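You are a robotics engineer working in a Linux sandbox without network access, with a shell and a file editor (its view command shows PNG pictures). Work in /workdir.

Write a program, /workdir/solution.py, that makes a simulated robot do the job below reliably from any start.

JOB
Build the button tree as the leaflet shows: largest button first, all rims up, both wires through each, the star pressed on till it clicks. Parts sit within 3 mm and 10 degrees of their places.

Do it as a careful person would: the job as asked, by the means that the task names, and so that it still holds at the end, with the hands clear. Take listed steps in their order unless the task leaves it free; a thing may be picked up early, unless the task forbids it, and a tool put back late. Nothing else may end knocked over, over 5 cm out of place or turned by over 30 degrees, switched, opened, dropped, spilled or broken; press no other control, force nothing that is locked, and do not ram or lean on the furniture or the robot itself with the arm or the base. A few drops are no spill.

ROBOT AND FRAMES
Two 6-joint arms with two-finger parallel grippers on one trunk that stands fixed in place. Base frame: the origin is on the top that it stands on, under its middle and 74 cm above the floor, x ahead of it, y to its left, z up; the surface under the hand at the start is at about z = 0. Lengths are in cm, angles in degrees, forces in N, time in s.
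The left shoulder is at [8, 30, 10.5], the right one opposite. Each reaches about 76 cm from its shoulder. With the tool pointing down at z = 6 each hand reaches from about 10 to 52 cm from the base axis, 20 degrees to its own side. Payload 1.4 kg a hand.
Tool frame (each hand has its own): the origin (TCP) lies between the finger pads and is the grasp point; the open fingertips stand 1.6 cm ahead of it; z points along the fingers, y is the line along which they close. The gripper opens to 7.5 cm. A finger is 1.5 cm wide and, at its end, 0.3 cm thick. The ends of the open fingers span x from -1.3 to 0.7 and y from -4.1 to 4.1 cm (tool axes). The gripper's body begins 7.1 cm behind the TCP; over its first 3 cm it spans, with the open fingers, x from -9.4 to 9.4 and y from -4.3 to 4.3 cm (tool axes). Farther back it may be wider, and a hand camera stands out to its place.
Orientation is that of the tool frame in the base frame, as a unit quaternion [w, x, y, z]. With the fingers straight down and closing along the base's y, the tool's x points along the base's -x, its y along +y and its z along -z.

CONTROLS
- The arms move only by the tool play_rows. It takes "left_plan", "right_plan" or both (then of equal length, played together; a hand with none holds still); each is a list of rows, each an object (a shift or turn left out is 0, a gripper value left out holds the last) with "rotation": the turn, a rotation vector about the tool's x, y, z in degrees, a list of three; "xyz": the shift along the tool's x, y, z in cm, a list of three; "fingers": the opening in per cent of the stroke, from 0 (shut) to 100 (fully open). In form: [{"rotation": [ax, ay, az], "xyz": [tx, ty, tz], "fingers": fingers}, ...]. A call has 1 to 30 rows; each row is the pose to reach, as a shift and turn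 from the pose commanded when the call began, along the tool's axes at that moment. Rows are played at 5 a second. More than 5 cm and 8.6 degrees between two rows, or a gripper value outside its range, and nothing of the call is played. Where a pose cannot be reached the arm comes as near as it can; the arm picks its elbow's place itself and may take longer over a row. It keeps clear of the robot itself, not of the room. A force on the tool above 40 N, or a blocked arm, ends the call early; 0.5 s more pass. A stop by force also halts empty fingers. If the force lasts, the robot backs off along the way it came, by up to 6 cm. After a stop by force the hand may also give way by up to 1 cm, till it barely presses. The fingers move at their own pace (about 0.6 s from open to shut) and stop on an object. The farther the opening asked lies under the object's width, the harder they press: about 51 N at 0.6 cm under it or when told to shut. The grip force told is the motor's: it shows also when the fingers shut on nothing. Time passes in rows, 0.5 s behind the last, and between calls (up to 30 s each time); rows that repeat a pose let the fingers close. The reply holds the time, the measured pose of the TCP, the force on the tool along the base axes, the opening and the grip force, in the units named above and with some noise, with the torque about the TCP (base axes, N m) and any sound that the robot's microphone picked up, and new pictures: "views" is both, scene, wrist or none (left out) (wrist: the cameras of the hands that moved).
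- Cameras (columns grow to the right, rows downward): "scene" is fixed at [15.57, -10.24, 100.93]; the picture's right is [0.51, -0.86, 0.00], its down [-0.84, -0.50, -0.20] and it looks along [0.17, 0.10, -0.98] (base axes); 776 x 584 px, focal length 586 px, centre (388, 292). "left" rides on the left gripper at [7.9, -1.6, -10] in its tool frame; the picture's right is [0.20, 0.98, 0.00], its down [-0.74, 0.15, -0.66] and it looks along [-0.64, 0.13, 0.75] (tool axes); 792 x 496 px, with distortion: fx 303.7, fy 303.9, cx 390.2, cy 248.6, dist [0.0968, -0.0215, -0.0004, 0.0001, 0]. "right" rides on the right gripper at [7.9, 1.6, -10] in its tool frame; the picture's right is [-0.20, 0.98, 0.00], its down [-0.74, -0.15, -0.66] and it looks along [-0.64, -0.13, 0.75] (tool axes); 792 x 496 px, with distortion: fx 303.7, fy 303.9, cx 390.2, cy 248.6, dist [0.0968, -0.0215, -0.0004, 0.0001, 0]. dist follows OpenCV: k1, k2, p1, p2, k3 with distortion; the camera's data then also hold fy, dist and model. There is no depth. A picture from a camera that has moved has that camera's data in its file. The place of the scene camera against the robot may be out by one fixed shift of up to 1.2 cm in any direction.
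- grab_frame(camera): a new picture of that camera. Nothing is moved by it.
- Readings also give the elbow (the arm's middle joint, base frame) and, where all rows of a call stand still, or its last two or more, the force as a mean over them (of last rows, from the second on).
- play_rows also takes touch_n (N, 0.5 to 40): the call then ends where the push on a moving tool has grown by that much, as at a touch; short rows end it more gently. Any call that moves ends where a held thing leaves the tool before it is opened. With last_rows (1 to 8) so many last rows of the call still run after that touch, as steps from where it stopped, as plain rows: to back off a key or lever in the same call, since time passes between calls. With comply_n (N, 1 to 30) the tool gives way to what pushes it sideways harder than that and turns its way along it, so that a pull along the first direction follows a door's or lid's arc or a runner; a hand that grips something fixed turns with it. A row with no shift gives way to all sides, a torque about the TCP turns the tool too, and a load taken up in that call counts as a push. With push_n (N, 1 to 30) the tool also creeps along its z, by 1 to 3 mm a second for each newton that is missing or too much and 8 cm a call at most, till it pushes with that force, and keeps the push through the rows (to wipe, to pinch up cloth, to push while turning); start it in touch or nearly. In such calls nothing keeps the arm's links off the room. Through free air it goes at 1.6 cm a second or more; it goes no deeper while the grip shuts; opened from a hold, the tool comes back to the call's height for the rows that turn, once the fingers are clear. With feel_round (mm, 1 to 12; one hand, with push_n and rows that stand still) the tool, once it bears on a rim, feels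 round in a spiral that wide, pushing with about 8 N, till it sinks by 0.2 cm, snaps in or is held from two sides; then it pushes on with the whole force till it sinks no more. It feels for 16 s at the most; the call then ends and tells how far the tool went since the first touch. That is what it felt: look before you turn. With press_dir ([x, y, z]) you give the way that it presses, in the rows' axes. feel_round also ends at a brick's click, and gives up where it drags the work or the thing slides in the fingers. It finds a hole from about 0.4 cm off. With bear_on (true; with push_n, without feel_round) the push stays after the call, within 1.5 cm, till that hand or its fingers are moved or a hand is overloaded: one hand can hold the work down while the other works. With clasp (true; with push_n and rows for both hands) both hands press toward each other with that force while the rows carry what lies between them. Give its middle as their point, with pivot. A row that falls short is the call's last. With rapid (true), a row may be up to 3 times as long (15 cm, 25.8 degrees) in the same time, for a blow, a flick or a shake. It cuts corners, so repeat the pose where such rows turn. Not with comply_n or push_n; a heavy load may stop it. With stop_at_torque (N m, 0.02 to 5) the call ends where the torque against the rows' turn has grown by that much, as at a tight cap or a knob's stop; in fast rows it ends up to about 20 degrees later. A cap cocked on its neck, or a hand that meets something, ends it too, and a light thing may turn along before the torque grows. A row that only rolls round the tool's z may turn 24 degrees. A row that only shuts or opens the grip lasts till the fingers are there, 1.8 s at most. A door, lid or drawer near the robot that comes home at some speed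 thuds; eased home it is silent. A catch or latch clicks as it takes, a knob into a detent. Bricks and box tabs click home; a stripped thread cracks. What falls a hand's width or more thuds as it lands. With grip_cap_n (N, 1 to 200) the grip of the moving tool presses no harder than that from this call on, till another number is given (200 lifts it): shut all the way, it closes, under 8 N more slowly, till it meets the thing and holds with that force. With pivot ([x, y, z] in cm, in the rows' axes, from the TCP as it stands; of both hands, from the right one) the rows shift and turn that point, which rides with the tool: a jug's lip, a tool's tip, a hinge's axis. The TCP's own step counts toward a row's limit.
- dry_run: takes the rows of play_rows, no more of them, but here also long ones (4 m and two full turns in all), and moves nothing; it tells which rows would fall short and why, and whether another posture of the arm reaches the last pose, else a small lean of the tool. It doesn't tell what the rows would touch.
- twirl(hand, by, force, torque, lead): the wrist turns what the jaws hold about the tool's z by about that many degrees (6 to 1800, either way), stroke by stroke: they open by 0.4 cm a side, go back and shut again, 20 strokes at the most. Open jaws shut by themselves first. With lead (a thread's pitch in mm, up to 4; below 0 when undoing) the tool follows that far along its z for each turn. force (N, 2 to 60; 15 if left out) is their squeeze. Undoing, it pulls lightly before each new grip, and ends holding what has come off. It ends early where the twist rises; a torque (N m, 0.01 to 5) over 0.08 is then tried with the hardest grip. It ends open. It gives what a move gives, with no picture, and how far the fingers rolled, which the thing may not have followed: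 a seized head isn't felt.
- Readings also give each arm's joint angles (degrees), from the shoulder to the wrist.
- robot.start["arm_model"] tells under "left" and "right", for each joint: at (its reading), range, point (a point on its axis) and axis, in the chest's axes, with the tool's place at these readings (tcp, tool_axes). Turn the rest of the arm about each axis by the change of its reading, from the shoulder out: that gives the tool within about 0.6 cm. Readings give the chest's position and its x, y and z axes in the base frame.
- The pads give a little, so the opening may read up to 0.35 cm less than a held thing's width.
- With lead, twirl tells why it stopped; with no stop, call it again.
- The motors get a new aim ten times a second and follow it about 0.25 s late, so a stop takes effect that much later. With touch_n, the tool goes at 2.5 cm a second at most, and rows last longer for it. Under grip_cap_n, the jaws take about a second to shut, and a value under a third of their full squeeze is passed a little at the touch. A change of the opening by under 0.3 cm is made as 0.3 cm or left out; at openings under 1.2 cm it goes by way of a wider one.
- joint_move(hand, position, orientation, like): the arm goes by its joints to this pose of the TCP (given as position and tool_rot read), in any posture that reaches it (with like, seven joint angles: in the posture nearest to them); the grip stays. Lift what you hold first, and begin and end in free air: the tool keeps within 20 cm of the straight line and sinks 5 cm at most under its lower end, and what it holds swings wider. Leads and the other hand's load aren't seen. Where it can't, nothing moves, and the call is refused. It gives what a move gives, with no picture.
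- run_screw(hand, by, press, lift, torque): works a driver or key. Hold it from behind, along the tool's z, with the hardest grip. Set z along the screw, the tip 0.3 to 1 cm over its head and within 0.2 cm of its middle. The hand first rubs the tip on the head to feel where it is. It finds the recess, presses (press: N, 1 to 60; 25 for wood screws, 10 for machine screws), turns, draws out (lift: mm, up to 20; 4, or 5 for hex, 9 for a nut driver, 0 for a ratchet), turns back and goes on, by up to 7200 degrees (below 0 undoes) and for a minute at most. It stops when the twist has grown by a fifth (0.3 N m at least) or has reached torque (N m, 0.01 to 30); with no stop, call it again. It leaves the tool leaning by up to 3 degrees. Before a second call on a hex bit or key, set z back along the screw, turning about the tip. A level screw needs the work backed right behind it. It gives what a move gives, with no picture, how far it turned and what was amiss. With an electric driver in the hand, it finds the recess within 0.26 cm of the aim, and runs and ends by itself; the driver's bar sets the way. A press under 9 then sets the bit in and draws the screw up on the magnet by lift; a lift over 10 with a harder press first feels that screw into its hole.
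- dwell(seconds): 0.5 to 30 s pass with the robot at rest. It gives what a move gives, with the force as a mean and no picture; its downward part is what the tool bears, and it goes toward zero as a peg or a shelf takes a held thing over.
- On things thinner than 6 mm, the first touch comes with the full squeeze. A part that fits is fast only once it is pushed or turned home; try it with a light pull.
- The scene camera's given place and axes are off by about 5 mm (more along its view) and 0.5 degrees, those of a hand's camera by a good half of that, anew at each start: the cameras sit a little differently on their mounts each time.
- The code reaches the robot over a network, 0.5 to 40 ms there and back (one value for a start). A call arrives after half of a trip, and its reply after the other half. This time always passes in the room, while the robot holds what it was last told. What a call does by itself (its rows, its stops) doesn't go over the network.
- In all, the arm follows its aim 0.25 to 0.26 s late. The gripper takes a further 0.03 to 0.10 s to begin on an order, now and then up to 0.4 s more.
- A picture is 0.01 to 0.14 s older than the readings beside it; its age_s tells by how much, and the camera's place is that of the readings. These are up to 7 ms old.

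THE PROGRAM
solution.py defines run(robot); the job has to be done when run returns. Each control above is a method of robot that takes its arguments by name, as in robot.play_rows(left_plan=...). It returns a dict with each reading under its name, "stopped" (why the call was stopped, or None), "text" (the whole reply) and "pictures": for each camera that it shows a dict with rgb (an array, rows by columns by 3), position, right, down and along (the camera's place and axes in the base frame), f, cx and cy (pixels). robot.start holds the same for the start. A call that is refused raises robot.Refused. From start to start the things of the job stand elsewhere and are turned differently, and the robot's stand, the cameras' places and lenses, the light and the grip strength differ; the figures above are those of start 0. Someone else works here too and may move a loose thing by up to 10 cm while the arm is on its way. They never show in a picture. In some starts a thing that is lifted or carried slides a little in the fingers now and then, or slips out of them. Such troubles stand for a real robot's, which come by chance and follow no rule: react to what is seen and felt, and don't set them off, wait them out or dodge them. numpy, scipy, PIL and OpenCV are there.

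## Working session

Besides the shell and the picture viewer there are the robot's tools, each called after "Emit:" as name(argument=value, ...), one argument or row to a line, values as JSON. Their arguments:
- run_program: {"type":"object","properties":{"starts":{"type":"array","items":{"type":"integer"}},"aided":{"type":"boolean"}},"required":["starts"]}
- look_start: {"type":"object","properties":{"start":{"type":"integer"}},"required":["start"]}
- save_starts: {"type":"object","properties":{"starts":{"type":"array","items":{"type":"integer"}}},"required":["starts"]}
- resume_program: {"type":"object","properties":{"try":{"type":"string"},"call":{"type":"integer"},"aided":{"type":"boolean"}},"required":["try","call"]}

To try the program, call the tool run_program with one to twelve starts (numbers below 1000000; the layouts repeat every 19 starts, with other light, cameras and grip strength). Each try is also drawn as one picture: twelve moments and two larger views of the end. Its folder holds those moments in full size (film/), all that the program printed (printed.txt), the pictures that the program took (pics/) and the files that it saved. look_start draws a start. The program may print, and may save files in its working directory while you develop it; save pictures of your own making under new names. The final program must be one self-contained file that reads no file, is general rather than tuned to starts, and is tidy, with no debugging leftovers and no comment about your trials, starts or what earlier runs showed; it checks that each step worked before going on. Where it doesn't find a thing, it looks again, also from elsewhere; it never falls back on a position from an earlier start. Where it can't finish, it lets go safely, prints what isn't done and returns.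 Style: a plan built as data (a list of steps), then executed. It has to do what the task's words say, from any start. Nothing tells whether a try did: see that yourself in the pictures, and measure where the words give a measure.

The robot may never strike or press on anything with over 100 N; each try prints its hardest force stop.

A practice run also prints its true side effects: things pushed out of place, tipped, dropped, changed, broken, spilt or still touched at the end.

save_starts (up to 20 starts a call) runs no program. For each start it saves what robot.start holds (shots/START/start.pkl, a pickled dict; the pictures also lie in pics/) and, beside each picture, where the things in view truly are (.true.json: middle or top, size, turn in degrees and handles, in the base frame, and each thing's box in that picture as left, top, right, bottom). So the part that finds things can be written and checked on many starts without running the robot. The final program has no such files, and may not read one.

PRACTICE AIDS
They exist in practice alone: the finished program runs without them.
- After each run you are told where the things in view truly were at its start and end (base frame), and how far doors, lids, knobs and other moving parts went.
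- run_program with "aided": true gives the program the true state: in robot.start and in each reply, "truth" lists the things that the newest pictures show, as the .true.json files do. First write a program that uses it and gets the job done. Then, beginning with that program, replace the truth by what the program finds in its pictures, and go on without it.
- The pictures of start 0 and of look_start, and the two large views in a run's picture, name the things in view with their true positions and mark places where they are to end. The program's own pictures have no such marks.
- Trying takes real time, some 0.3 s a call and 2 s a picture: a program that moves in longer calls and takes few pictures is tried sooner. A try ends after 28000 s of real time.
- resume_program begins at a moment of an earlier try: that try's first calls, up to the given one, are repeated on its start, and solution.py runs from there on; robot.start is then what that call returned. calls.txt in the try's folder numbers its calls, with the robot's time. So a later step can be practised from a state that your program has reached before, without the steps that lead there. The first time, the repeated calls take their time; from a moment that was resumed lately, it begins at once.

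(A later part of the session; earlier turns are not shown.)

```bash
cd /workdir/dev; ls; wc -l p1.py p2.py p3.py p4.py; cat build.sh; cat x_drop.py; cat hook.py h2.py
```

```text
a1.py
a10.py
a11.py
a2.py
a3.py
a4.py
a5.py
a6.py
a7.py
a8.py
a9.py
body.py
body2.py
body3.py
body4.py
build.sh
cal1.py
cal2.py
cal_004_start0.pkl
cal_004_start9.pkl
conv.py
ds.py
dstar.py
dv.py
e1.py
e10.py
e2.py
e3.py
e4.py
e5.py
e6.py
e7.py
e8.py
e9.py
fake.py
h2.py
hook.py
kin.py
lay.py
mkrim.py
mkrim2.py
mkstar.py
mkwall.py
mont.py
oor.py
p1.py
p2.py
p2_old.py
p3.py
p4.py
par.sh
rim.py
rim2.py
rim3.py
rp.py
sl.py
sp2.py
sstar.py
st.py
stiff.py
sub.py
sv.py
sv2.py
t1.py
t2.py
t3.py
t4.py
t5.py
t6.py
t7.py
t8.py
t9.py
vis0.py
vstar.py
wall.py
wall2.py
x_drop.py
x_dry.py
x_flip.py
x_star.py
xbase.py
  132 p1.py
  638 p2.py
  309 p3.py
  714 p4.py
 1793 total
#!/bin/sh
cd /workdir/dev; cat p1.py p2.py p3.py p4.py hook.py h2.py $* > ../solution.py; python3 -m py_compile ../solution.py

# practice only: opens the fingers now and then while a part is carried
DROP=np.random.default_rng(); _tv=Arm.travel; DROPS={}
def travel(s,way,width=None):
    p=s.load
    if p and DROPS.get(p,0)<2 and DROP.random()<(.55 if isinstance(p,Button) else .35):
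        DROPS[p]=DROPS.get(p,0)+1
        q=np.vstack([sweep(a,b,1) for a,b in zip([s.q]+way,way)]); k=min(len(q)-1,int(DROP.uniform(.15,1.15)*len(q)))
        _tv(s,list(q[:k:8])+[q[k]]); at=place(s.pose@s.hold); s.grip(min(7.5,s.width+1.2)); TAP.dwell(seconds=2)
        o=TAP.grab_frame(camera='scene'); seen=[t for t in o['truth'] if key(p) in(t['size'][0],t['name'])]; st=TAP.b.stand.centre
        say('DROP',p.name,'from',at,'stand',length((at-st)[:2]).round(1),'to',[(t['centre'],t['tilt'],'stand %.1f'%length((t['centre']-st)[:2])) for t in seen])
        raise Trouble('dropped')
    _tv(s,way,width)
Arm.travel=travel

# ======== dev hooks
import pickle, time
np.set_printoptions(precision=2,suppress=True,linewidth=170)
_f=None
def say(*a):
    global _f
    if _f is None: _f=open('say.txt','w')
    print(*a,file=_f,flush=True)
class Tap:
    def __init__(s,robot):
        s.r=robot; s.start=robot.start; s.Refused=robot.Refused; s.truth={}; s.n=0
        s.f=None if hasattr(robot,'replaying') and robot.replaying is True else open('replay.pkl','wb'); s.rec('start',{},robot.start)
    def rec(s,name,k,o):
        for t in o.get('truth') or []: s.truth[t['size'][0] if t['name']=='coat button' else t['name']]=t
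        if s.f: pickle.dump((name,k,dict(o,**(dict(state=export(s.b),truths=dict(s.truth)) if name=='grab_frame' else {}))),s.f); s.f.flush()
        if 't' in o: s.t=o['t']
        return o
    def __getattr__(s,name):
        def f(**k):
            s.n+=1; return s.rec(name,k,getattr(s.r,name)(**k))
        return f
def pkey(p): return p and (round(2*p.radius,1) if isinstance(p,Button) else 'tree '+p.name)
def export(b):
    import inspect
    return dict(tag=[f.function for f in inspect.stack(0)[2:9] if f.function not in ('g','f','look','rec','<lambda>')],backdrop=tuple(b.backdrop),stand=b.stand.pose,top=b.stand.top,
        loose={pkey(p):(p.pose,p.distance) for p in b.loose},more={pkey(p):(p.fallen,p.lost_at,[list(r) for r in p.reliefs]) for p in b.loose},
        arms={a.side:dict(errors=a.errors,mount=a.mount,hold=a.hold,load=pkey(a.load),aim=a.aim,reply={k:v for k,v in a.reply.items() if k not in('pictures','truth')}) for a in b.arms})

import traceback, functools
TAP=None
key=pkey
def tr(p):
    t=TAP.truth.get(key(p))
    return t and (np.array(t['centre']),t['yaw'],t['tilt'])
def logged(cls,name,after=None):
    f=getattr(cls,name)
    @functools.wraps(f)
    def g(s,*a,**k):
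        c=time.process_time(); n=TAP.n
        try: r=f(s,*a,**k)
        except Trouble as e:
            say(f'[{TAP.t:.0f}s #{TAP.n}] {name} TROUBLE {e}'); raise
        x=''
        if after:
            try: x=after(s,r,*a,**k)
            except Exception as e: x='hookerr '+repr(e)
        if x is not None: say(f'[{TAP.t:.0f}s #{n}-{TAP.n} cpu{time.process_time()-c:.1f}] {name}',x)
        return r
    setattr(cls,name,g)
def err(p):
    t=tr(p)
    if p.pose is None: return f'{p.name}: none'
    if not t: return f'{p.name}: {p.centre}'
    return f'{p.name}: e{(p.centre-t[0])[:2]} z{p.pose[2,3]:.2f} yaw e{wrap(bearing(p.pose[:3,0])-t[1],180):.0f}'
def a_survey(s,r): return '\n  '.join([f'backdrop {place(s.backdrop.leaflet)} {rotvec(s.backdrop.leaflet)[2]:.0f} {s.backdrop.boxes}']+[f'{a.side} {a.errors}' for a in s.arms]+[err(p) for p in [s.stand]+s.loose])
def a_close(s,r,arm,part,tool,back,*a):
    return f'{part.name} {arm.side} w {arm.width} at {place(tool)} tilt {np.degrees(np.arccos(-tool[2,2])):.0f} q {arm.q.round()} {err(part)} F {arm.force}'
def a_feel(s,r,arm,view,around=()):
    if len(around): return None
    p=arm.load; return f'{r} seen {s.seen:.2f} hold {place(arm.hold)} w {arm.width} tilt {np.degrees(np.arccos(min(1,p.pose[2,2]))):.1f} {err(p)} truth {tr(p)}'
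def a_pin(s,r):
    x=err(s.stand)
    if x!=getattr(s,'lastpin',0): s.lastpin=x; return x+f' n{len(s.stand_views)}'
def a_trace(s,arm,way=None,spin=None):
    p=arm.load; t,st=tr(p),tr(s.stand); f=np.array(arm.reply[arm.side+'_wrist_force'])
    x=f'true way {(st[0]-t[0])[:2]} z {t[0][2]} yaw {wrap(st[1]-t[1],180):.0f} tilt {t[2]}' if t and st else ''
    if way is not None: x=f'way {way} spin {spin.round(1)} sh {share(s.debug[2]).ravel()} '+x
    say(f'   #{TAP.n}',x,'F',f,arm.heard[-1])
Builder.trace=a_trace
logged(Builder,'inspect',lambda s,r,a:f'relief {[(np.array(r)*100).round(1).tolist() for r in a.load.reliefs]} above {from_above(a.hold)}' if isinstance(a.load,Button) and (a.load.fallen or np.median(a.load.reliefs[0] or 0)<.04) else None)
logged(Builder,'survey',a_survey); logged(Builder,'close_in',a_close); logged(Builder,'feel_load',a_feel); logged(Builder,'meeting',lambda s,r,g:np.array(s.dbg))
logged(Builder,'pin_stand',a_pin); logged(Builder,'hover',lambda s,r,p:f'cost {r.cost:.1f} {r.arm.side} shove {r.shove}'); logged(Builder,'shut_on',lambda *a:None)
for nm in ('approach','thread','press','put_aside','hand_over','recover','give_up'): logged(Builder,nm)
for nm in ('take','fetch','lower','let_go','check'): logged(Builder,nm,lambda *a:None)
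logged(Builder,'is_seated',lambda s,r,p,v:f'{r} z {s.debug[1].pose[2,3]:.2f} {share(s.debug[2]).ravel()} truth {tr(p)}')
_i0=Builder.__init__
def _i(s,robot): TAP.b=s; _i0(s,robot)
Builder.__init__=_i
_run=run
def run(robot):
    global TAP
    TAP=Tap(robot)
    try: _run(TAP)
    except Exception as e:
        say(traceback.format_exc()); print('EXC',repr(e)[:100])
    say('end t',TAP.t,'calls',TAP.n,'cpu',time.process_time())
```

```bash
cd /workdir/dev; sed -n 1,520p p4.py
```

```text
# ------------------------------------------------------- looking for things

# Places on the table that the hands' cameras look at, for the left arm; the right arm's are mirrored.
SURVEY = [(28, 0), (20, 18), (40, 22), (22, -4), (42, 0), (32, 6)]
SEARCH = [(10, 8), (30, 0), (47, 5), (30, 20), (47, 28), (14, 20), (32, 40), (15, 45), (0, 16)]


class Lookout(Bench):
    """Keeps track of where the things are."""

    def __init__(self, robot):
        super().__init__(robot)
        self.stand_views = []

    def perched(self, part):
        """Whether a part is known to sit loosely on the tree."""
        return part in self.lying() and part.pose is not None and part.centre[2] > REEL_TOP

    def view_of(self, arm, spot, earlier=(), height=0.0):
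        """A picture of a place on the table, from a posture unlike the earlier ones, or None."""
        self.park(self.other(arm))
        points = np.r_[spot[:2], 0] + np.array([[7, 0, 0], [-7, 0, 0], [0, 7, 0], [0, -7, 0], [0, 0, height]])
        options = self.viewpoints(arm, points, (24, 40), (30, 70), 4.5)
        if not len(options):
            return None
        earlier = [view.q for view in earlier if view.arm is arm]
        merit = length(options[:, None] - earlier).min(1) if earlier else -length(options - arm.q)
        self.go(arm, options[merit.argmax()], STROKE)
        return arm.look()

    def notice(self, view):
        """Takes over the places of the things in a view, unless they are known from a nearer one."""
        self.notice_stand(view)
        seen = {part: twin for part in self.lying() if (twin := spot(view, part, 0.3, self.backdrop))}
        for part, twin in seen.items():
            # A button of the wrong size fits only above or below the table.
            if any(rival.looks_like(twin) and abs(rival.lift) < abs(twin.lift)
                   and length(rival.centre - twin.centre) < 0.8 + 3 * abs(rival.lift - twin.lift) for rival in seen.values()):
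                continue
            if part.pose is not None and length(part.centre - twin.centre) < 1 and twin.distance > max(part.distance, 22):
                continue
            for rival in self.lying():
                if rival.pose is not None and twin.level and length(rival.centre - twin.centre) < 2:
                    rival.pose = None
            if isinstance(part, Button) and not twin.on_edge:
                face_holes(view, twin)
            part.pose, part.distance = twin.on_table() if twin.level else twin.pose, twin.distance

    def notice_stand(self, view):
        twin = spot(view, self.stand, 0.3, self.backdrop)
        if twin:
            if self.stand.pose is None or length(twin.centre - self.stand.centre) > 1.5:
                self.stand.pose, self.stand_views = shift(twin.centre * [1, 1, 0]), []
            if len(self.stand_views) < 12:
                self.stand_views.append(view)

    def survey(self):
        """Looks over the table with both hands, learns the arms' errors and finds the things."""
        views = []
        for _ in range(2):
            for arm in self.arms:
                for x, y in SURVEY:
                    views += filter(None, [self.view_of(arm, (x, y * np.sign(arm.base[1])), views)])
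                learn_mount(arm, [view for view in views if view.arm is arm])
            agreeing = (share(learn_offsets(views, self.stand, self.loose[:-1])) > 0.45).sum(1)
            if all(sum(n > 1 for n, view in zip(agreeing, views) if view.arm is arm) >= 4 for arm in self.arms):
                break
        else:
            raise Trouble("the cameras' views do not agree")
        self.backdrop = find_backdrop(views)
        for view in views:
            self.notice(view)
        for thing in [self.stand, *self.loose]:
            with suppress(Trouble):
                self.search(thing, 1)

    def search(self, thing, rounds=2):
        """Looks about for a thing whose place is not known, first round where it was last."""
        spots = [(arm, np.array([x, y * np.sign(arm.base[1]), 0])) for x, y in SEARCH for arm in self.arms]
        if thing.lost_at is not None:
            near = thing.lost_at * [1, 1, 0]
            arms = sorted(self.arms, key=lambda arm: abs(length(near - arm.base) - 32))
            close = [near]
            if thing.fallen and self.stand.pose is not None and length(self.stand.centre - near) < 20:
                close += [self.stand.centre] * 2
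            spots = [(arm, middle) for middle in close for arm in arms] + sorted(spots, key=lambda spot: length(spot[1] - near))
        views = []
        for arm, middle in spots * rounds:
            if thing.pose is None and not arm.load and (view := self.view_of(arm, middle, views)):
                views.append(view)
                self.notice(view)
        if thing.pose is None:
            raise Trouble(f"the {thing.name} is not to be seen")

    def pin_stand(self):
        """Finds the stand and the line of its wires, which takes views from several sides."""
        stand = self.stand
        self.search(stand)
        for arm in [arm for arm in self.arms for _ in range(2) if not arm.load] * 3:
            if len(self.stand_views) < 4 and (view := self.view_of(arm, stand.centre, self.stand_views, WIRE_TOP)):
                self.notice_stand(view)
        views = self.stand_views
        if len(views) < 2:
            raise stand.lost()
        fit(views, {stand: [1, 1, 0, 0, 0, 0]}, reaches=(8, 5, 3), play=0.2)
        face_wires(views, stand)
        fit(views, {stand: [1, 1, 0, 0, 0, 3]}, reaches=(3, 2), play=0.1)


# ---------------------------------------------------------------- planning

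# A way to move a part: by a hold, or by a shove over the table; width is the fingers' opening on the way there.
Grasp = namedtuple("Grasp", "cost arm tool width hold shove", defaults=[None, None])
HOVER = 4.5  # how far from a part a hand stops to look
ABOVE = 4.0  # how far over the wires a part is brought
SHOVE_WIDTH = 1.5


def opening(part, hold):
    return np.minimum(part.span(hold) + 1.8, STROKE)


def pads(part, hold):
    """Where the two fingertips touch the part, in its axes."""
    return apply(inv(hold), part.span(hold)[..., None, None] * np.array([Y, -Y]) / 2 + Z * (TIP - 0.3))


def raised(pose, *heights):
    """The pose(s) at several heights, along a new last axis."""
    return shift(np.outer(heights, Z)) @ pose[..., None, :, :]


def pushes(part):
    """Tool poses from which the fingers' edges can push a part over the table, their shoves, and their costs."""
    yaw, tilt, roll, veer, far = grid(range(0, 360, 15), [-20, -10, 0, 15, 30], range(-30, 31, 15), [-22, 0, 22], [6, 10])
    ahead = place(turn(Z, yaw + veer) @ shift(-X))
    back = part.radius + 1.2 + 2 * part.centre[2] * np.tan(np.radians(np.maximum(tilt, 0)))
    tips = part.centre * [1, 1, 0] - ahead * back[:, None] + np.outer(0.2 + 0.25 * min(part.centre[2], 1.2) + np.hypot(tilt / 100, roll / 70), Z)
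    tools = shift(tips) @ hand(yaw, tilt) @ turn(X, roll) @ shift(-Z * TIP)
    costs = np.abs(veer) / 20 + (tilt / 25) ** 2 + (roll / 15) ** 2
    if part.on_edge:  # it has to tip over, and must not roll away
        costs[(tilt < 10) | (np.abs(ahead @ part.pose[:3, 2]) < 0.85)] = np.inf
    return tools, ahead * far[:, None], costs


def strain(spare, room):
    """The cost of a posture with so many degrees to spare and so much room."""
    cost = (7 / np.maximum(spare, 0.1)) ** 2 + (1.2 / np.maximum(room - 1, 0.1)) ** 2
    return np.where((spare > 2.5) & (room > 1.5), cost, np.inf)


class Planner(Lookout):
    """Chooses hands, grasps and postures."""

    def __init__(self, robot):
        super().__init__(robot)
        self.failed = []  # tool poses with which a part could not be taken

    def effort(self, arm, tools, width, wanted, without, give=0.0):
        """The cost of each column of tool poses; infinite if it is out of reach, too tight or not wanted."""
        q, other = inverse(arm.base, tools), self.other(arm)
        spare, room = arm.slack(q).min(1) + 2 * give, np.zeros(len(q))
        wanted = wanted & (spare > 2.5)
        if wanted.any():
            widths = np.broadcast_to(width, len(q))[wanted, None]
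            room[wanted] = self.clearance(arm, q[wanted], widths, [other.balls(other.rest)], without, 1.0).min(1)
        return strain(spare, room + give)

    def table_effort(self, arm, part, tools, hold, wanted=True, give=0.0):
        without = [part, self.stand] if self.perched(part) else [part]
        return self.effort(arm, raised(tools, 0, HOVER), opening(part, hold), wanted, without, give)

    def seats(self):
        return self.stand.pose @ shift(Z * self.stand.top) @ turn(Z, [0, 180])

    def column(self, tools):
        """The tool pose(s) at the seat, at the wires' ends and over them."""
        rise = WIRE_TOP - self.stand.top
        return raised(tools, 0, rise, rise + ABOVE)

    def tree_effort(self, arm, part, holds, wanted=True):
        """The cost of threading with each hold, for the two ways round in which the part fits."""
        return np.array([self.effort(arm, self.column(seat @ inv(holds)), opening(part, holds), wanted, [part, self.stand])
                         for seat in self.seats()])

    def onward_effort(self, arm, part, holds, wanted=True):
        """The cost of getting a held part to the tree: at once, or by way of the other hand."""
        effort = self.tree_effort(arm, part, holds, wanted & from_above(holds)).min(0)
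        if part.passable(holds).any():
            next_holds, costs = part.top_holds()
            effort[part.passable(holds)] = (costs + self.tree_effort(self.other(arm), part, next_holds).min(0)).min(initial=20)
        return effort

    def bias(self, arm, tools, near):
        """Extra costs of tool poses that have failed before, and of those unlike the grasp near."""
        costs = sum(12 * (length(place(tools) - place(tool)) < 3) * (angle_between(tools, tool) < 20) for tool in self.failed)
        return costs + (8 * (near.arm is not arm) + np.minimum(angle_between(tools, near.tool) / 5, 4) if near else 0)

    def best_grasp(self, part, near=None, give=0.0):
        """The cheapest grasp for a part; one that leads no further than to another place on the table costs 30 more."""
        (tools, holds, costs), grasps = part.grasps(), []
        for arm in self.arms:
            kept = near is not None and near.arm is arm
            total = costs + self.table_effort(arm, part, tools, holds, costs < np.inf, max(give, 0.5 * kept))
            total += np.minimum(self.onward_effort(arm, part, holds, total < np.inf), 30) + self.bias(arm, tools, near)
            best = total.argmin()
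            grasps.append(Grasp(total[best], arm, tools[best], opening(part, holds[best]), holds[best]))
        return min(grasps, key=lambda grasp: grasp.cost)

    def grasp_cost(self, part, pose):
        """The cost of taking the part if it lay at pose."""
        here, part.pose = part.pose, pose
        cost, part.pose = self.best_grasp(part).cost, here
        return cost

    def best_shove(self, part, near=None, give=0.0):
        """The cheapest way to push a part with the fingers to where it can be taken."""
        tools, shoves, extra = pushes(part)
        middle = part.centre * [1, 1, 0]
        track = middle + np.multiply.outer([0.25, 0.5, 0.75, 1], shoves)
        free = np.min(off_body(track) + off_posts(track, self.posts([part])) + [self.backdrop.room(track) + 1], (0, 1)) > 0.8 * part.radius - 0.3
        free &= (extra < np.inf) & (track[-1, :, 0] > -3) & (np.abs(track[-1, :, 1]) < max(abs(middle[1]), 40))
        # Toward the table's edge only as a last resort.
        extra[track[-1, :, 0] < min(middle[0] + 4, 10)] += 20 if give > 0.8 else np.inf
        columns = np.hstack([raised(shift(along * shoves) @ tools, 0, HOVER) for along in (0, 0.5, 1)])
        options = {}
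        for arm in self.arms:
            costs = self.effort(arm, columns, SHOVE_WIDTH, free, [part], give) + self.bias(arm, tools, near) + extra
            for k in np.argsort(costs)[:200]:
                options.setdefault((arm, *shoves[k] // 3), Grasp(costs[k], arm, tools[k], SHOVE_WIDTH, None, shoves[k]))
        options = sorted(options.values(), key=lambda option: option.cost)[:12]
        options = [option._replace(cost=option.cost + self.grasp_cost(part, part.shoved(option.shove)))
                   if option.cost < np.inf else option for option in options]
        return min(options, key=lambda option: option.cost)

    def way_to_move(self, part, near):
        """A grasp or, where that is impossible or has failed twice, a shove; if need be with less room than usual."""
        shove_first = near.hold is None if near else len(self.failed) > 1
        for give, kind in product((0, 0.3, 0.6, 0.9), (self.best_grasp, self.best_shove)[::-1 if shove_first else 1]):
            option = kind(part, near, give)
            if option.cost < np.inf:
                self.give = give
                return option
        part.fallen = True
        raise part.lost("lies where no hand can take it")

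    def resting_place(self, arm):
        """A free place on the table where the held part can be put down and taken up again in a better way."""
        part = arm.load
        spots = RNG.uniform([12, -34, 0], [44, 34, 0], (3000, 3))
        spots = spots[np.min(off_body(spots) + [self.backdrop.room(spots)], 0) > part.radius + 5]
        for x, y, radius, top in self.posts():
            spots = spots[length(spots[:, :2] - [x, y]) > radius + part.radius + min(2 + top / 2, 7)]
        rest = np.eye(4) if from_above(arm.hold) else shift(-part.at(arm.found).centre * [1, 1, 0]) @ arm.found
        poses = shift(spots[:400]) @ turn(Z, RNG.uniform(0, 360, len(spots[:400]))) @ rest
        costs = self.table_effort(arm, part, poses @ inv(arm.hold), arm.hold) + length(place(poses) - place(arm.pose)) / 20
        options = RNG.permutation(np.flatnonzero(costs < np.inf))[:25]
        if not len(options):
            raise Trouble(f"there is no place to put the {part.name} down")
        return poses[min(options, key=lambda k: costs[k] + self.grasp_cost(part, poses[k]))]

    def meeting(self, giver, count=40000):
        """The giver's joint angles and the other hand's hold for passing a part from hand to hand."""
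        part, taker = giver.load, self.other(giver)
        holds, costs = part.top_holds()
        costs = costs + np.minimum(self.tree_effort(taker, part, holds).min(0), 30)
        poses = shift(RNG.uniform([14, -22, 10], [42, 22, 28], (count, 3)))
        poses[:, :3, :3] = Rotation.random(count, RNG).as_matrix()
        steps, odds = shift(np.outer([0, -HOVER - 1], Z)), np.exp(-costs / 10)
        poses = RNG.choice(poses[giver.slack(inverse(giver.base, poses @ inv(giver.hold))) > 8], count)
        pick = RNG.choice(len(holds), count, p=odds / odds.sum())
        giving, taking = (inverse(arm.base, (poses @ inv(hold))[:, None] @ steps)
                          for arm, hold in ((giver, giver.hold), (taker, holds[pick])))
        spare = np.minimum(giver.slack(giving), taker.slack(taking)).min(1)
        good = np.argsort(costs[pick] + strain(spare / 2, 9))[:1200]
        giving, taking, poses, pick = giving[good], taking[good], poses[good], pick[good]
        widths = opening(part, giver.hold), opening(part, holds[pick])
        room = np.minimum(self.clearance(giver, giving, widths[0], []), self.clearance(taker, taking, widths[1][:, None], [])).min(1)
        apart = np.minimum(gap(giver.balls(giving[:, 0], None, 0.01), taker.balls(taking[:, 0], widths[1])),
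                           gap(giver.balls(giving[:, 0], widths[0], 0.01), taker.balls(taking[:, 0], part.span(holds[pick]))))
        between = length(pads(part, holds[pick])[:, :, None] - pads(part, giver.hold)).min((1, 2))
        aside = length(place(poses)[:, :2] - self.stand.centre[:2])
        total = (costs[pick] + strain(spare[good] / 2, room - 1.5) + strain(90, 1.3 + 2 * apart) + strain(90, between)
                 + place(poses)[:, 2] / 10 + np.maximum(14 - aside, 0) / 3)
        if not (total < np.inf).any():
            raise Trouble(f"the hands cannot pass the {part.name} to each other")
        best = total.argmin()
        self.dbg = total[best], spare[good][best], room[best], apart[best], len(good), (total < np.inf).sum()
        return giving[best, 0], holds[pick[best]]

    def watch_post(self, arm, column):
        """Joint angles from which the other hand sees the wires' ends and the held part from the side."""
        part, watcher, tips = arm.load, self.other(arm), self.stand.centre + Z * WIRE_TOP
        points = tips + np.array([[0, 0, 5], [0, 0, -7], [3, 0, 0], [-3, 0, 0], [0, 3, 0], [0, -3, 0]])
        others = [arm.balls(q, opening(part, arm.hold)) for q in inverse(arm.base, column)]
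        options = self.viewpoints(watcher, points, (18, 48), (-5, 40), 3.5, others=others)
        if not len(options):
            raise Trouble(f"the {watcher.side} hand cannot watch the wires")
        eyes = place(forward(watcher.base, options) @ watcher.mount)
        along = unit((tips - place(column[1] @ arm.mount)) * [1, 1, 0])
        across = length(np.cross(unit(eyes - tips), along))
        cost = length(eyes - tips) / np.maximum(across, 0.1) ** 2 + 0.5 * np.abs(eyes[:, 2] - WIRE_TOP - 4)
        edge = part.solids[0].corners[:, 0].max() * along
        shown = tips + np.array([edge + Z * 0.4, -edge + Z * 0.4, 0.6 * along - Z * 0.3, -0.6 * along - Z * 0.3, -Z])
        fingers = hand_things(column[1], part.span(arm.hold))
        return options[min(np.argsort(cost)[:60], key=lambda k: cost[k] - 8 * in_sight(eyes[k], shown, fingers, 0.2).sum())]


# ----------------------------------------------------------------- the job

LENIENCE = 0.4
GUESSES = (0, 0.15, -0.15, 0.3, -0.3)  # after a miss, the holes are sought along the hand's line of sight


class Builder(Planner):
    """Takes, passes, threads and presses the parts."""

    def holder(self):
        return next((arm for arm in self.arms if arm.load), None)

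    def locate(self, view, part, reach):
        """Brings the pose of a part before the open fingers up to date; a hand that holds it looks at it too."""
        giver = self.holder()
        if giver:
            theirs, hands = giver.look(), giver.things()
            part.pose = theirs.tool @ giver.hold
            fit([view], {part: np.zeros(6)}, hands, (2 * reach, reach, 8), 0.8)
            tally = fit([view, theirs], {part: 1.5 * part.held_doubt}, hands, (reach, 8, 5, 3, 2), 0.5)
        else:
            tally = fit([view], {part: [reach / 30] * 3 + [0] * 3}, (), (reach, 6, 3, 2))
        if share(tally).min() < 0.4:
            raise Trouble(f"the {part.name} is not before the fingers")
        if giver:
            giver.hold = inv(theirs.tool) @ part.pose
        if isinstance(part, Button):
            part.note_rim(view)

    def close_in(self, arm, part, tool, back, play=np.zeros(6)):
        """Brings the open fingers to a tool pose at a part, against the direction back, and follows the part by eye."""
        between = inv(tool) @ part.pose
        arm.way_out = place(arm.pose)
        for distance, reach in ((1.8, 16), (0, 10)):
            view = arm.look()
            view.play = play
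            self.locate(view, part, reach)
            tool, play = arm.pose @ inv(view.tool) @ part.pose @ inv(between), view.play
            spin = rotvec(tool @ inv(arm.pose)) * bool(distance)
            arm.move(place(tool) + back * distance - place(arm.pose), spin, speed=2.5, trim=(1, 1, 0.5), within=0.08)
        arm.way_out = place(tool) + back * HOVER
        if not self.holder():
            arm.ease_up()

    def shut_on(self, arm, part, hold):
        arm.grip(0)
        arm.load, arm.hold, arm.found, arm.uses = part, hold, part.pose, 0
        if not arm.holds():
            arm.load, part.fallen = None, True
            arm.grip(opening(part, hold))
            raise Trouble(f"the fingers do not shut squarely on the {part.name}")

    def shove(self, arm, part, shove):
        """Pushes a part over the table, bit by bit, so that the fingertips do not dig in."""
        start, level = place(arm.pose), np.array([1, 1, 0])
        for along in np.linspace(0, 1, int(length(shove)) + 1)[1:]:
            arm.move((start + along * shove - place(arm.pose)) * level, speed=2.5, within=1)
            arm.way_out = place(arm.pose) + Z * HOVER - unit(shove)
            arm.ease_up()
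            if length(arm.force) > 20:
                raise Trouble(f"the {part.name} does not slide")
        part.pose = part.shoved(shove)

    def hover(self, part):
        """Brings open fingers over a part, and follows it till it shows under them; returns the grasp."""
        grasp = None
        for _ in range(6):
            self.search(part)
            grasp, last = self.way_to_move(part, grasp), grasp
            arm, over = grasp.arm, shift(Z * HOVER) @ grasp.tool
            if last and part.distance < 23 and length(place(over - arm.pose)) < 1.5 and angle_between(over, arm.pose) < 10:
                return grasp
            self.park(self.other(arm))
            self.failed.append(grasp.tool)
            self.go(arm, inverse(arm.base, over), grasp.width)
            if length(place(over) - place(arm.pose)) > 0.7:
                arm.move_to(over, within=0.5)
            self.failed.pop()
            if self.perched(part):
                return grasp
            part.lost()
            self.notice(arm.look())
            self.pin_stand()
        self.failed.append(grasp.tool)
        raise Trouble(f"the {part.name} does not stay in sight")

    def take(self, part):
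        """Picks a part up, or shoves it to where that can be done."""
        cost, arm, tool, width, hold, shove = self.hover(part)
        self.failed.append(tool)
        part.distance, part.reliefs = np.inf, ([], [])
        try:
            self.close_in(arm, part, tool, Z)
            if hold is None:
                self.shove(arm, part, shove)
            else:
                self.shut_on(arm, part, hold)
        except Trouble:
            part.lost()
            raise
        self.failed = []
        arm.leave()

    def feel_load(self, arm, view, around=()):
        """Measures how the part sits in the fingers; returns whether it shows there."""
        part = arm.load
        part.pose = view.tool @ arm.hold
        seen = share(fit([view], {part: part.held_doubt}, around, (20, 10, 5, 3)))[0, 0]
        if isinstance(part, Button):
            face_holes(view, part)
            seen = share(fit([view], {part: part.held_doubt}, around, (3, 2)))[0, 0]
        self.seen = seen
        if seen > 0.35:
            arm.hold = inv(view.tool) @ part.pose
        return seen > 0.35

    def inspect(self, arm):
        """Measures how the part sits in the fingers and which way up it is; returns whether it shows there."""
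        part, view = arm.load, arm.look()
        shows = self.feel_load(arm, view)
        if shows and isinstance(part, Button) and from_above(arm.hold):
            part.note_rim(view)
            if part.is_rim_down():
                arm.hold, arm.found, part.reliefs = arm.hold @ part.over, arm.found @ part.over, part.reliefs[::-1]
        return shows

    def put_aside(self, arm, drop=0.05):
        """Puts the held part down on a free place."""
        part, goal = arm.load, self.resting_place(arm)
        tool = shift(Z * drop) @ goal @ inv(arm.hold)
        self.go(arm, inverse(arm.base, shift(Z * HOVER) @ tool))
        arm.way_out = place(arm.pose)
        arm.move_to(shift(Z * 1.5) @ tool, within=0.1)
        arm.move(place(tool) - place(arm.pose), speed=2, trim=(1, 1, 0.3), within=0.1)
        arm.load, part.pose, part.distance = None, goal, np.inf
        arm.grip(opening(part, arm.hold))
        arm.leave()

    def hand_over(self, giver):
        """Passes the held part to the other hand, which takes it from above."""
        part, taker = giver.load, self.other(giver)
        giving, hold = self.meeting(giver)
        self.park(taker)
        self.go(giver, giving)
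        if not self.feel_load(giver, giver.look()):
            raise Trouble(f"the {part.name} has shifted in the fingers")
        tool = part.pose @ inv(hold)
        self.go(taker, inverse(taker.base, tool @ shift(-Z * (HOVER + 1))), opening(part, hold))
        view = taker.look()
        self.locate(view, part, 16)
        if angle_between(part.pose, tool @ hold) > 7:
            return  # it sits askew, which calls for another meeting
        self.close_in(taker, part, part.pose @ inv(hold), -tool[:3, 2], view.play)
        self.shut_on(taker, part, hold)
        giver.load, giver.way_out, taker.way_out = None, place(giver.pose @ shift(-Z * (HOVER + 1))), None
        giver.grip(opening(part, giver.hold))
        giver.leave()

    def fetch(self, part):
        """Gets the part into a hand, in a hold with which it can be threaded."""
        for _ in range(10):
            self.pin_stand()
            arm = self.holder()
            if arm is None:
                self.take(part)
                continue
            arm.uses += 1
            if not self.inspect(arm):
                part.fallen = True
                self.put_aside(arm, 0.5)
            elif arm.uses > 2:
                self.put_aside(arm)
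            elif part.passable(arm.hold):
                self.hand_over(arm)
            elif self.onward_effort(arm, part, arm.hold[None])[0] == np.inf:
                self.put_aside(arm)
            else:
                return
        raise Trouble(f"no hand gets a good hold on the {part.name}")

    def find_stand(self, view, reaches, around=()):
        """Makes sure that the stand shows where it is expected, and brings its place up to date."""
        view.lenience = LENIENCE
        if share(fit([view], {self.stand: [0.5, 0.5, 0, 0, 0, 0]}, around, reaches, 0.2)) < 0.4:
            raise self.stand.lost()

    def approach(self, part):
        """Sets the free hand to watch, and brings the held part over the wires."""
        arm = self.holder()
        watcher, seat = self.other(arm), self.seats()[self.tree_effort(arm, part, arm.hold[None]).argmin()]
        column = self.column(seat @ inv(arm.hold))
        post = self.watch_post(arm, column)
        self.go(watcher, post, STROKE)
        self.find_stand(watcher.look(), (16, 8, 4, 2), arm.things())
        self.go(arm, inverse(arm.base, column[2]))
        self.go(watcher, post, STROKE)
        arm.way_out = place(column[2])
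        arm.move_to(shift(Z * 2) @ column[1], within=0.1)

    def measure(self, arm, earlier=()):
        """The held part's way to the wires' ends as a shift and a turn, and both hands' views that tell it."""
        part, stand, hands = arm.load, self.stand, arm.things()
        own, side = views = arm.look(), self.other(arm).look()
        for view, before in zip(views, earlier):
            view.play = before.play
        if not self.feel_load(arm, own, [stand]):
            raise Trouble(f"the {part.name} has shifted in the fingers")
        reaches = (6, 3) if earlier else (16, 8, 4)
        self.find_stand(side, reaches, [part, *hands])
        fit([own], {stand: np.zeros(6)}, [part], (12, 6, 3), 0.3)
```

```bash
cd /workdir/dev; sed -n 520,720p p4.py
```

```text
        fit([own], {stand: np.zeros(6)}, [part], (12, 6, 3), 0.3)
        part.pose = own.tool @ arm.hold
        tally = fit(views, {part: part.held_doubt, stand: [0.3, 0.3, 0, 0, 0, 2]}, hands, reaches + (2,), 0.2)
        self.debug = own, side, tally
        if share(tally.sum(0)).min() < 0.4:
            raise Trouble(f"the {part.name} and the wires do not show clearly")
        arm.hold = inv(own.tool) @ part.pose
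        goal = min(self.seats(), key=lambda seat: angle_between(seat, part.pose))
        return stand.centre + Z * WIRE_TOP - place(part.pose), rotvec(goal @ inv(part.pose)), views

    def shift_load(self, arm, step, spin=np.zeros(3), **how):
        arm.move(step, spin, place(arm.pose @ arm.hold), **how)

    def line_up(self, arm, guess, views):
        """Steers the holes to just over the wires' ends; returns the way that is left and the last views."""
        for tries in range(12):
            way, spin, views = self.measure(arm, views)
            self.trace(arm, way, spin)
            way = way + guess * unit((self.stand.centre - place(views[0].pose)) * [1, 1, 0])
            gap, aside, askew = -way[2], length(way[:2]), length(spin)
            if gap < 0.6 and (askew > 4 + tries / 3 or aside > 0.4 or gap < 0.05):
                self.shift_load(arm, Z * (1.1 - gap), within=1)
            elif gap < 0.5 and aside < 0.06 + tries / 200:
                return way, views
            else:
                height = 0.9 if gap > 1.4 or askew > 4 + tries / 3 else 0.3 if gap > 0.5 else max(gap - 0.05, 0.2)
                self.shift_load(arm, way + Z * height, spin * (gap > 0.6 and askew > 1.5), speed=1.5, trim=(1, 1, 0.5), within=0.03)
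        raise Trouble(f"the {arm.load.name} does not come to rest over the wires")

    def thread(self, part):
        """Lines the part up and lowers it gently till the wires are in its holes; backs off where they are not."""
        arm, views = self.holder(), ()
        for guess in GUESSES:
            way, views = self.line_up(arm, guess, views)
            tips, unloaded = place(arm.pose @ arm.hold) + way, arm.force[2]
            for _ in range(6):
                way = tips - place(arm.pose @ arm.hold)
                self.shift_load(arm, np.r_[way[:2], -0.22], trim=(1, 1, 0), within=0.1)
                self.trace(arm)
                if arm.force[2] > max(unloaded, 0) + 4.5 or (arm.pose @ arm.hold)[2, 3] < tips[2] - 0.45:
                    break
            way, spin, views = self.measure(arm, views)
            self.trace(arm, way, spin)
            if way[2] > 0.33 and length(way[:2]) < 0.3:
                self.sunk = way[2]
                return
            self.shift_load(arm, Z * (way[2] + 1), within=1)
        raise Trouble(f"the {part.name} does not go onto the wires")

    def lower(self, part):
        """Slides the threaded part straight down to just over its seat."""
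        arm = self.holder()
        start, depth = place(arm.pose @ arm.hold), WIRE_TOP - self.sunk - self.stand.top - 0.12
        for down in np.linspace(0, depth, int(depth / 1.2) + 2)[1:]:
            self.shift_load(arm, start - Z * down - place(arm.pose @ arm.hold), speed=2, trim=(1, 1, 0), within=0.06)
        self.trace(arm)

    def press(self, part):
        """Presses the star down, harder and harder, till it clicks."""
        arm = self.holder()
        point, aim = place(arm.pose @ arm.hold), arm.aim
        for _ in range(30):
            if self.clicked() or arm.force[2] > 33:
                break
            arm.push(-2.5 * Z, point)
            arm.settle(arm.hold, point, (1, 1, 0), 0.06)
            self.trace(arm)
        arm.play(sweep(arm.aim, aim, 1.0))
        if not self.clicked():
            raise Trouble("the star does not click")

    def clicked(self):
        return any("snap" in sound or "click" in sound for arm in self.arms for sound in arm.heard)

    def let_go(self, part):
        """Opens the fingers round a part on the tree and lifts the hand clear."""
        arm = self.holder()
        arm.load, part.pose = None, self.seats()[0]
        arm.grip(opening(part, arm.hold))
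        arm.leave()

    def is_seated(self, part, views):
        """Whether the part shows on its seat."""
        seat = self.seats()[0]
        twin, hands = part.at(seat), [thing for arm in self.arms for thing in arm.things()]
        for view in views:
            fit([view], {self.stand: np.zeros(6)}, [twin, *hands], (16, 8, 4, 2), 0.3)
        tally = fit(views, {twin: [0.05, 0.05, 0.15, 1, 1, 0], self.stand: [0.2, 0.2, 0, 0, 0, 0]}, hands, (4, 3, 2), 0.2)
        self.debug = views, twin, tally
        shows = share(tally.sum(0)).min() > 0.45 and abs(twin.pose[2, 3] - seat[2, 3]) < 0.25
        return shows and (self.clicked() or isinstance(part, Button))

    def find_perched(self, part, views):
        """Looks for a part that has stuck on the wires."""
        best, doubt = 0.55, [0.6, 0.6, 1, 20, 20, 20 * isinstance(part, Star)]
        leans = [np.eye(4), *turn(Z, range(0, 360, 90)) @ shift(X * 0.6) @ turn(Y, 25)]
        for height, lean in product(np.arange(WIRE_TOP - 0.4, self.stand.top, -1.5), leans):
            twin = part.at(shift(Z * height) @ self.stand.pose @ lean)
            score = share(fit(views, {twin: doubt}, [self.stand], (14, 8, 4, 2))).min()
            if score > best and twin.centre[2] > self.stand.top + 0.3:
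                best, part.pose = score, twin.pose

    def check(self, part):
        if not self.is_seated(part, [arm.look() for arm in self.arms]):
            part.fallen = True
            raise part.lost("is not on its seat")
        self.count(part)

    def count(self, part):
        self.loose.remove(part)
        self.failed = []
        self.stand.stack(part)
        self.stand_views = self.stand_views[:4]

    def recover(self):
        """After a failed step: finds out what the hands still hold, and gets them out of tight places."""
        for arm in self.arms:
            part = arm.load
            if part:
                part.pose = arm.pose @ arm.hold
                off = place(part.pose) - Z * WIRE_TOP - (self.stand.lost_at if self.stand.pose is None else self.stand.centre)
                threaded = length(off[:2]) < 0.5 and off[2] < -0.4 and (self.clicked() or isinstance(part, Button))
                if threaded or not arm.holds():
                    arm.load = None
                    part.fallen = True
                    part.lost()
                    arm.grip(opening(part, arm.hold))
            arm.leave()
        part = self.loose[0] if self.loose else None
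        if part in self.lying() and part.pose is None and part.lost_at is not None and part.lost_at[2] > REEL_TOP:
            self.pin_stand()
            if length((part.lost_at - self.stand.centre)[:2]) < 6:
                self.look_on_tree(part)

    def look_on_tree(self, part):
        """Looks whether a part that was let go over the tree is on its seat, or has stuck above it."""
        views = [view for arm in self.arms * 2 if (view := self.view_of(arm, self.stand.centre, (), self.stand.height + 4))]
        self.clear()
        if self.is_seated(part, views):
            self.count(part)
        else:
            self.find_perched(part, views)

    def give_up(self):
        """Puts down what is held and moves the hands clear, as far as that can be done."""
        for action in (self.recover, lambda: self.holder() and self.put_aside(self.holder(), 0.3), self.clear):
            with suppress(Trouble, self.robot.Refused):
                action()

    def clear(self):
        for arm in self.arms:
            self.park(arm)

    def trace(self, *a):
        pass


Step = namedtuple("Step", "title part actions")
TRIES = 10


def make_plan(builder):
    *buttons, star = builder.loose
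    onto_wires = [builder.fetch, builder.approach, builder.thread, builder.lower]
    release = [builder.let_go, builder.check]
    return ([Step("look over the table", None, [builder.survey])]
            + [Step(f"thread the {button.name}", button, onto_wires + release) for button in buttons]
            + [Step("press the star on", star, onto_wires + [builder.press] + release),
               Step("move the hands clear", None, [builder.clear])])


def carry_out(builder, step):
    """Runs a step's actions in order, and starts them again after a trouble; returns whether the step is done."""
    for attempt in range(TRIES):
        try:
            if attempt:
                builder.recover()
            if step.part is None or step.part in builder.loose:
                for action in step.actions:
                    action(*filter(None, [step.part]))
            return True
        except (Trouble, builder.robot.Refused) as trouble:
            print(f"{step.title}: {trouble}")
    return False


def run(robot):
    builder = Builder(robot)
    plan = make_plan(builder)
    for number, step in enumerate(plan):
        if not carry_out(builder, step):
            builder.give_up()
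            print("Not done: " + "; ".join(step.title for step in plan[number:]))
            return
    print("The button tree is built.")
```

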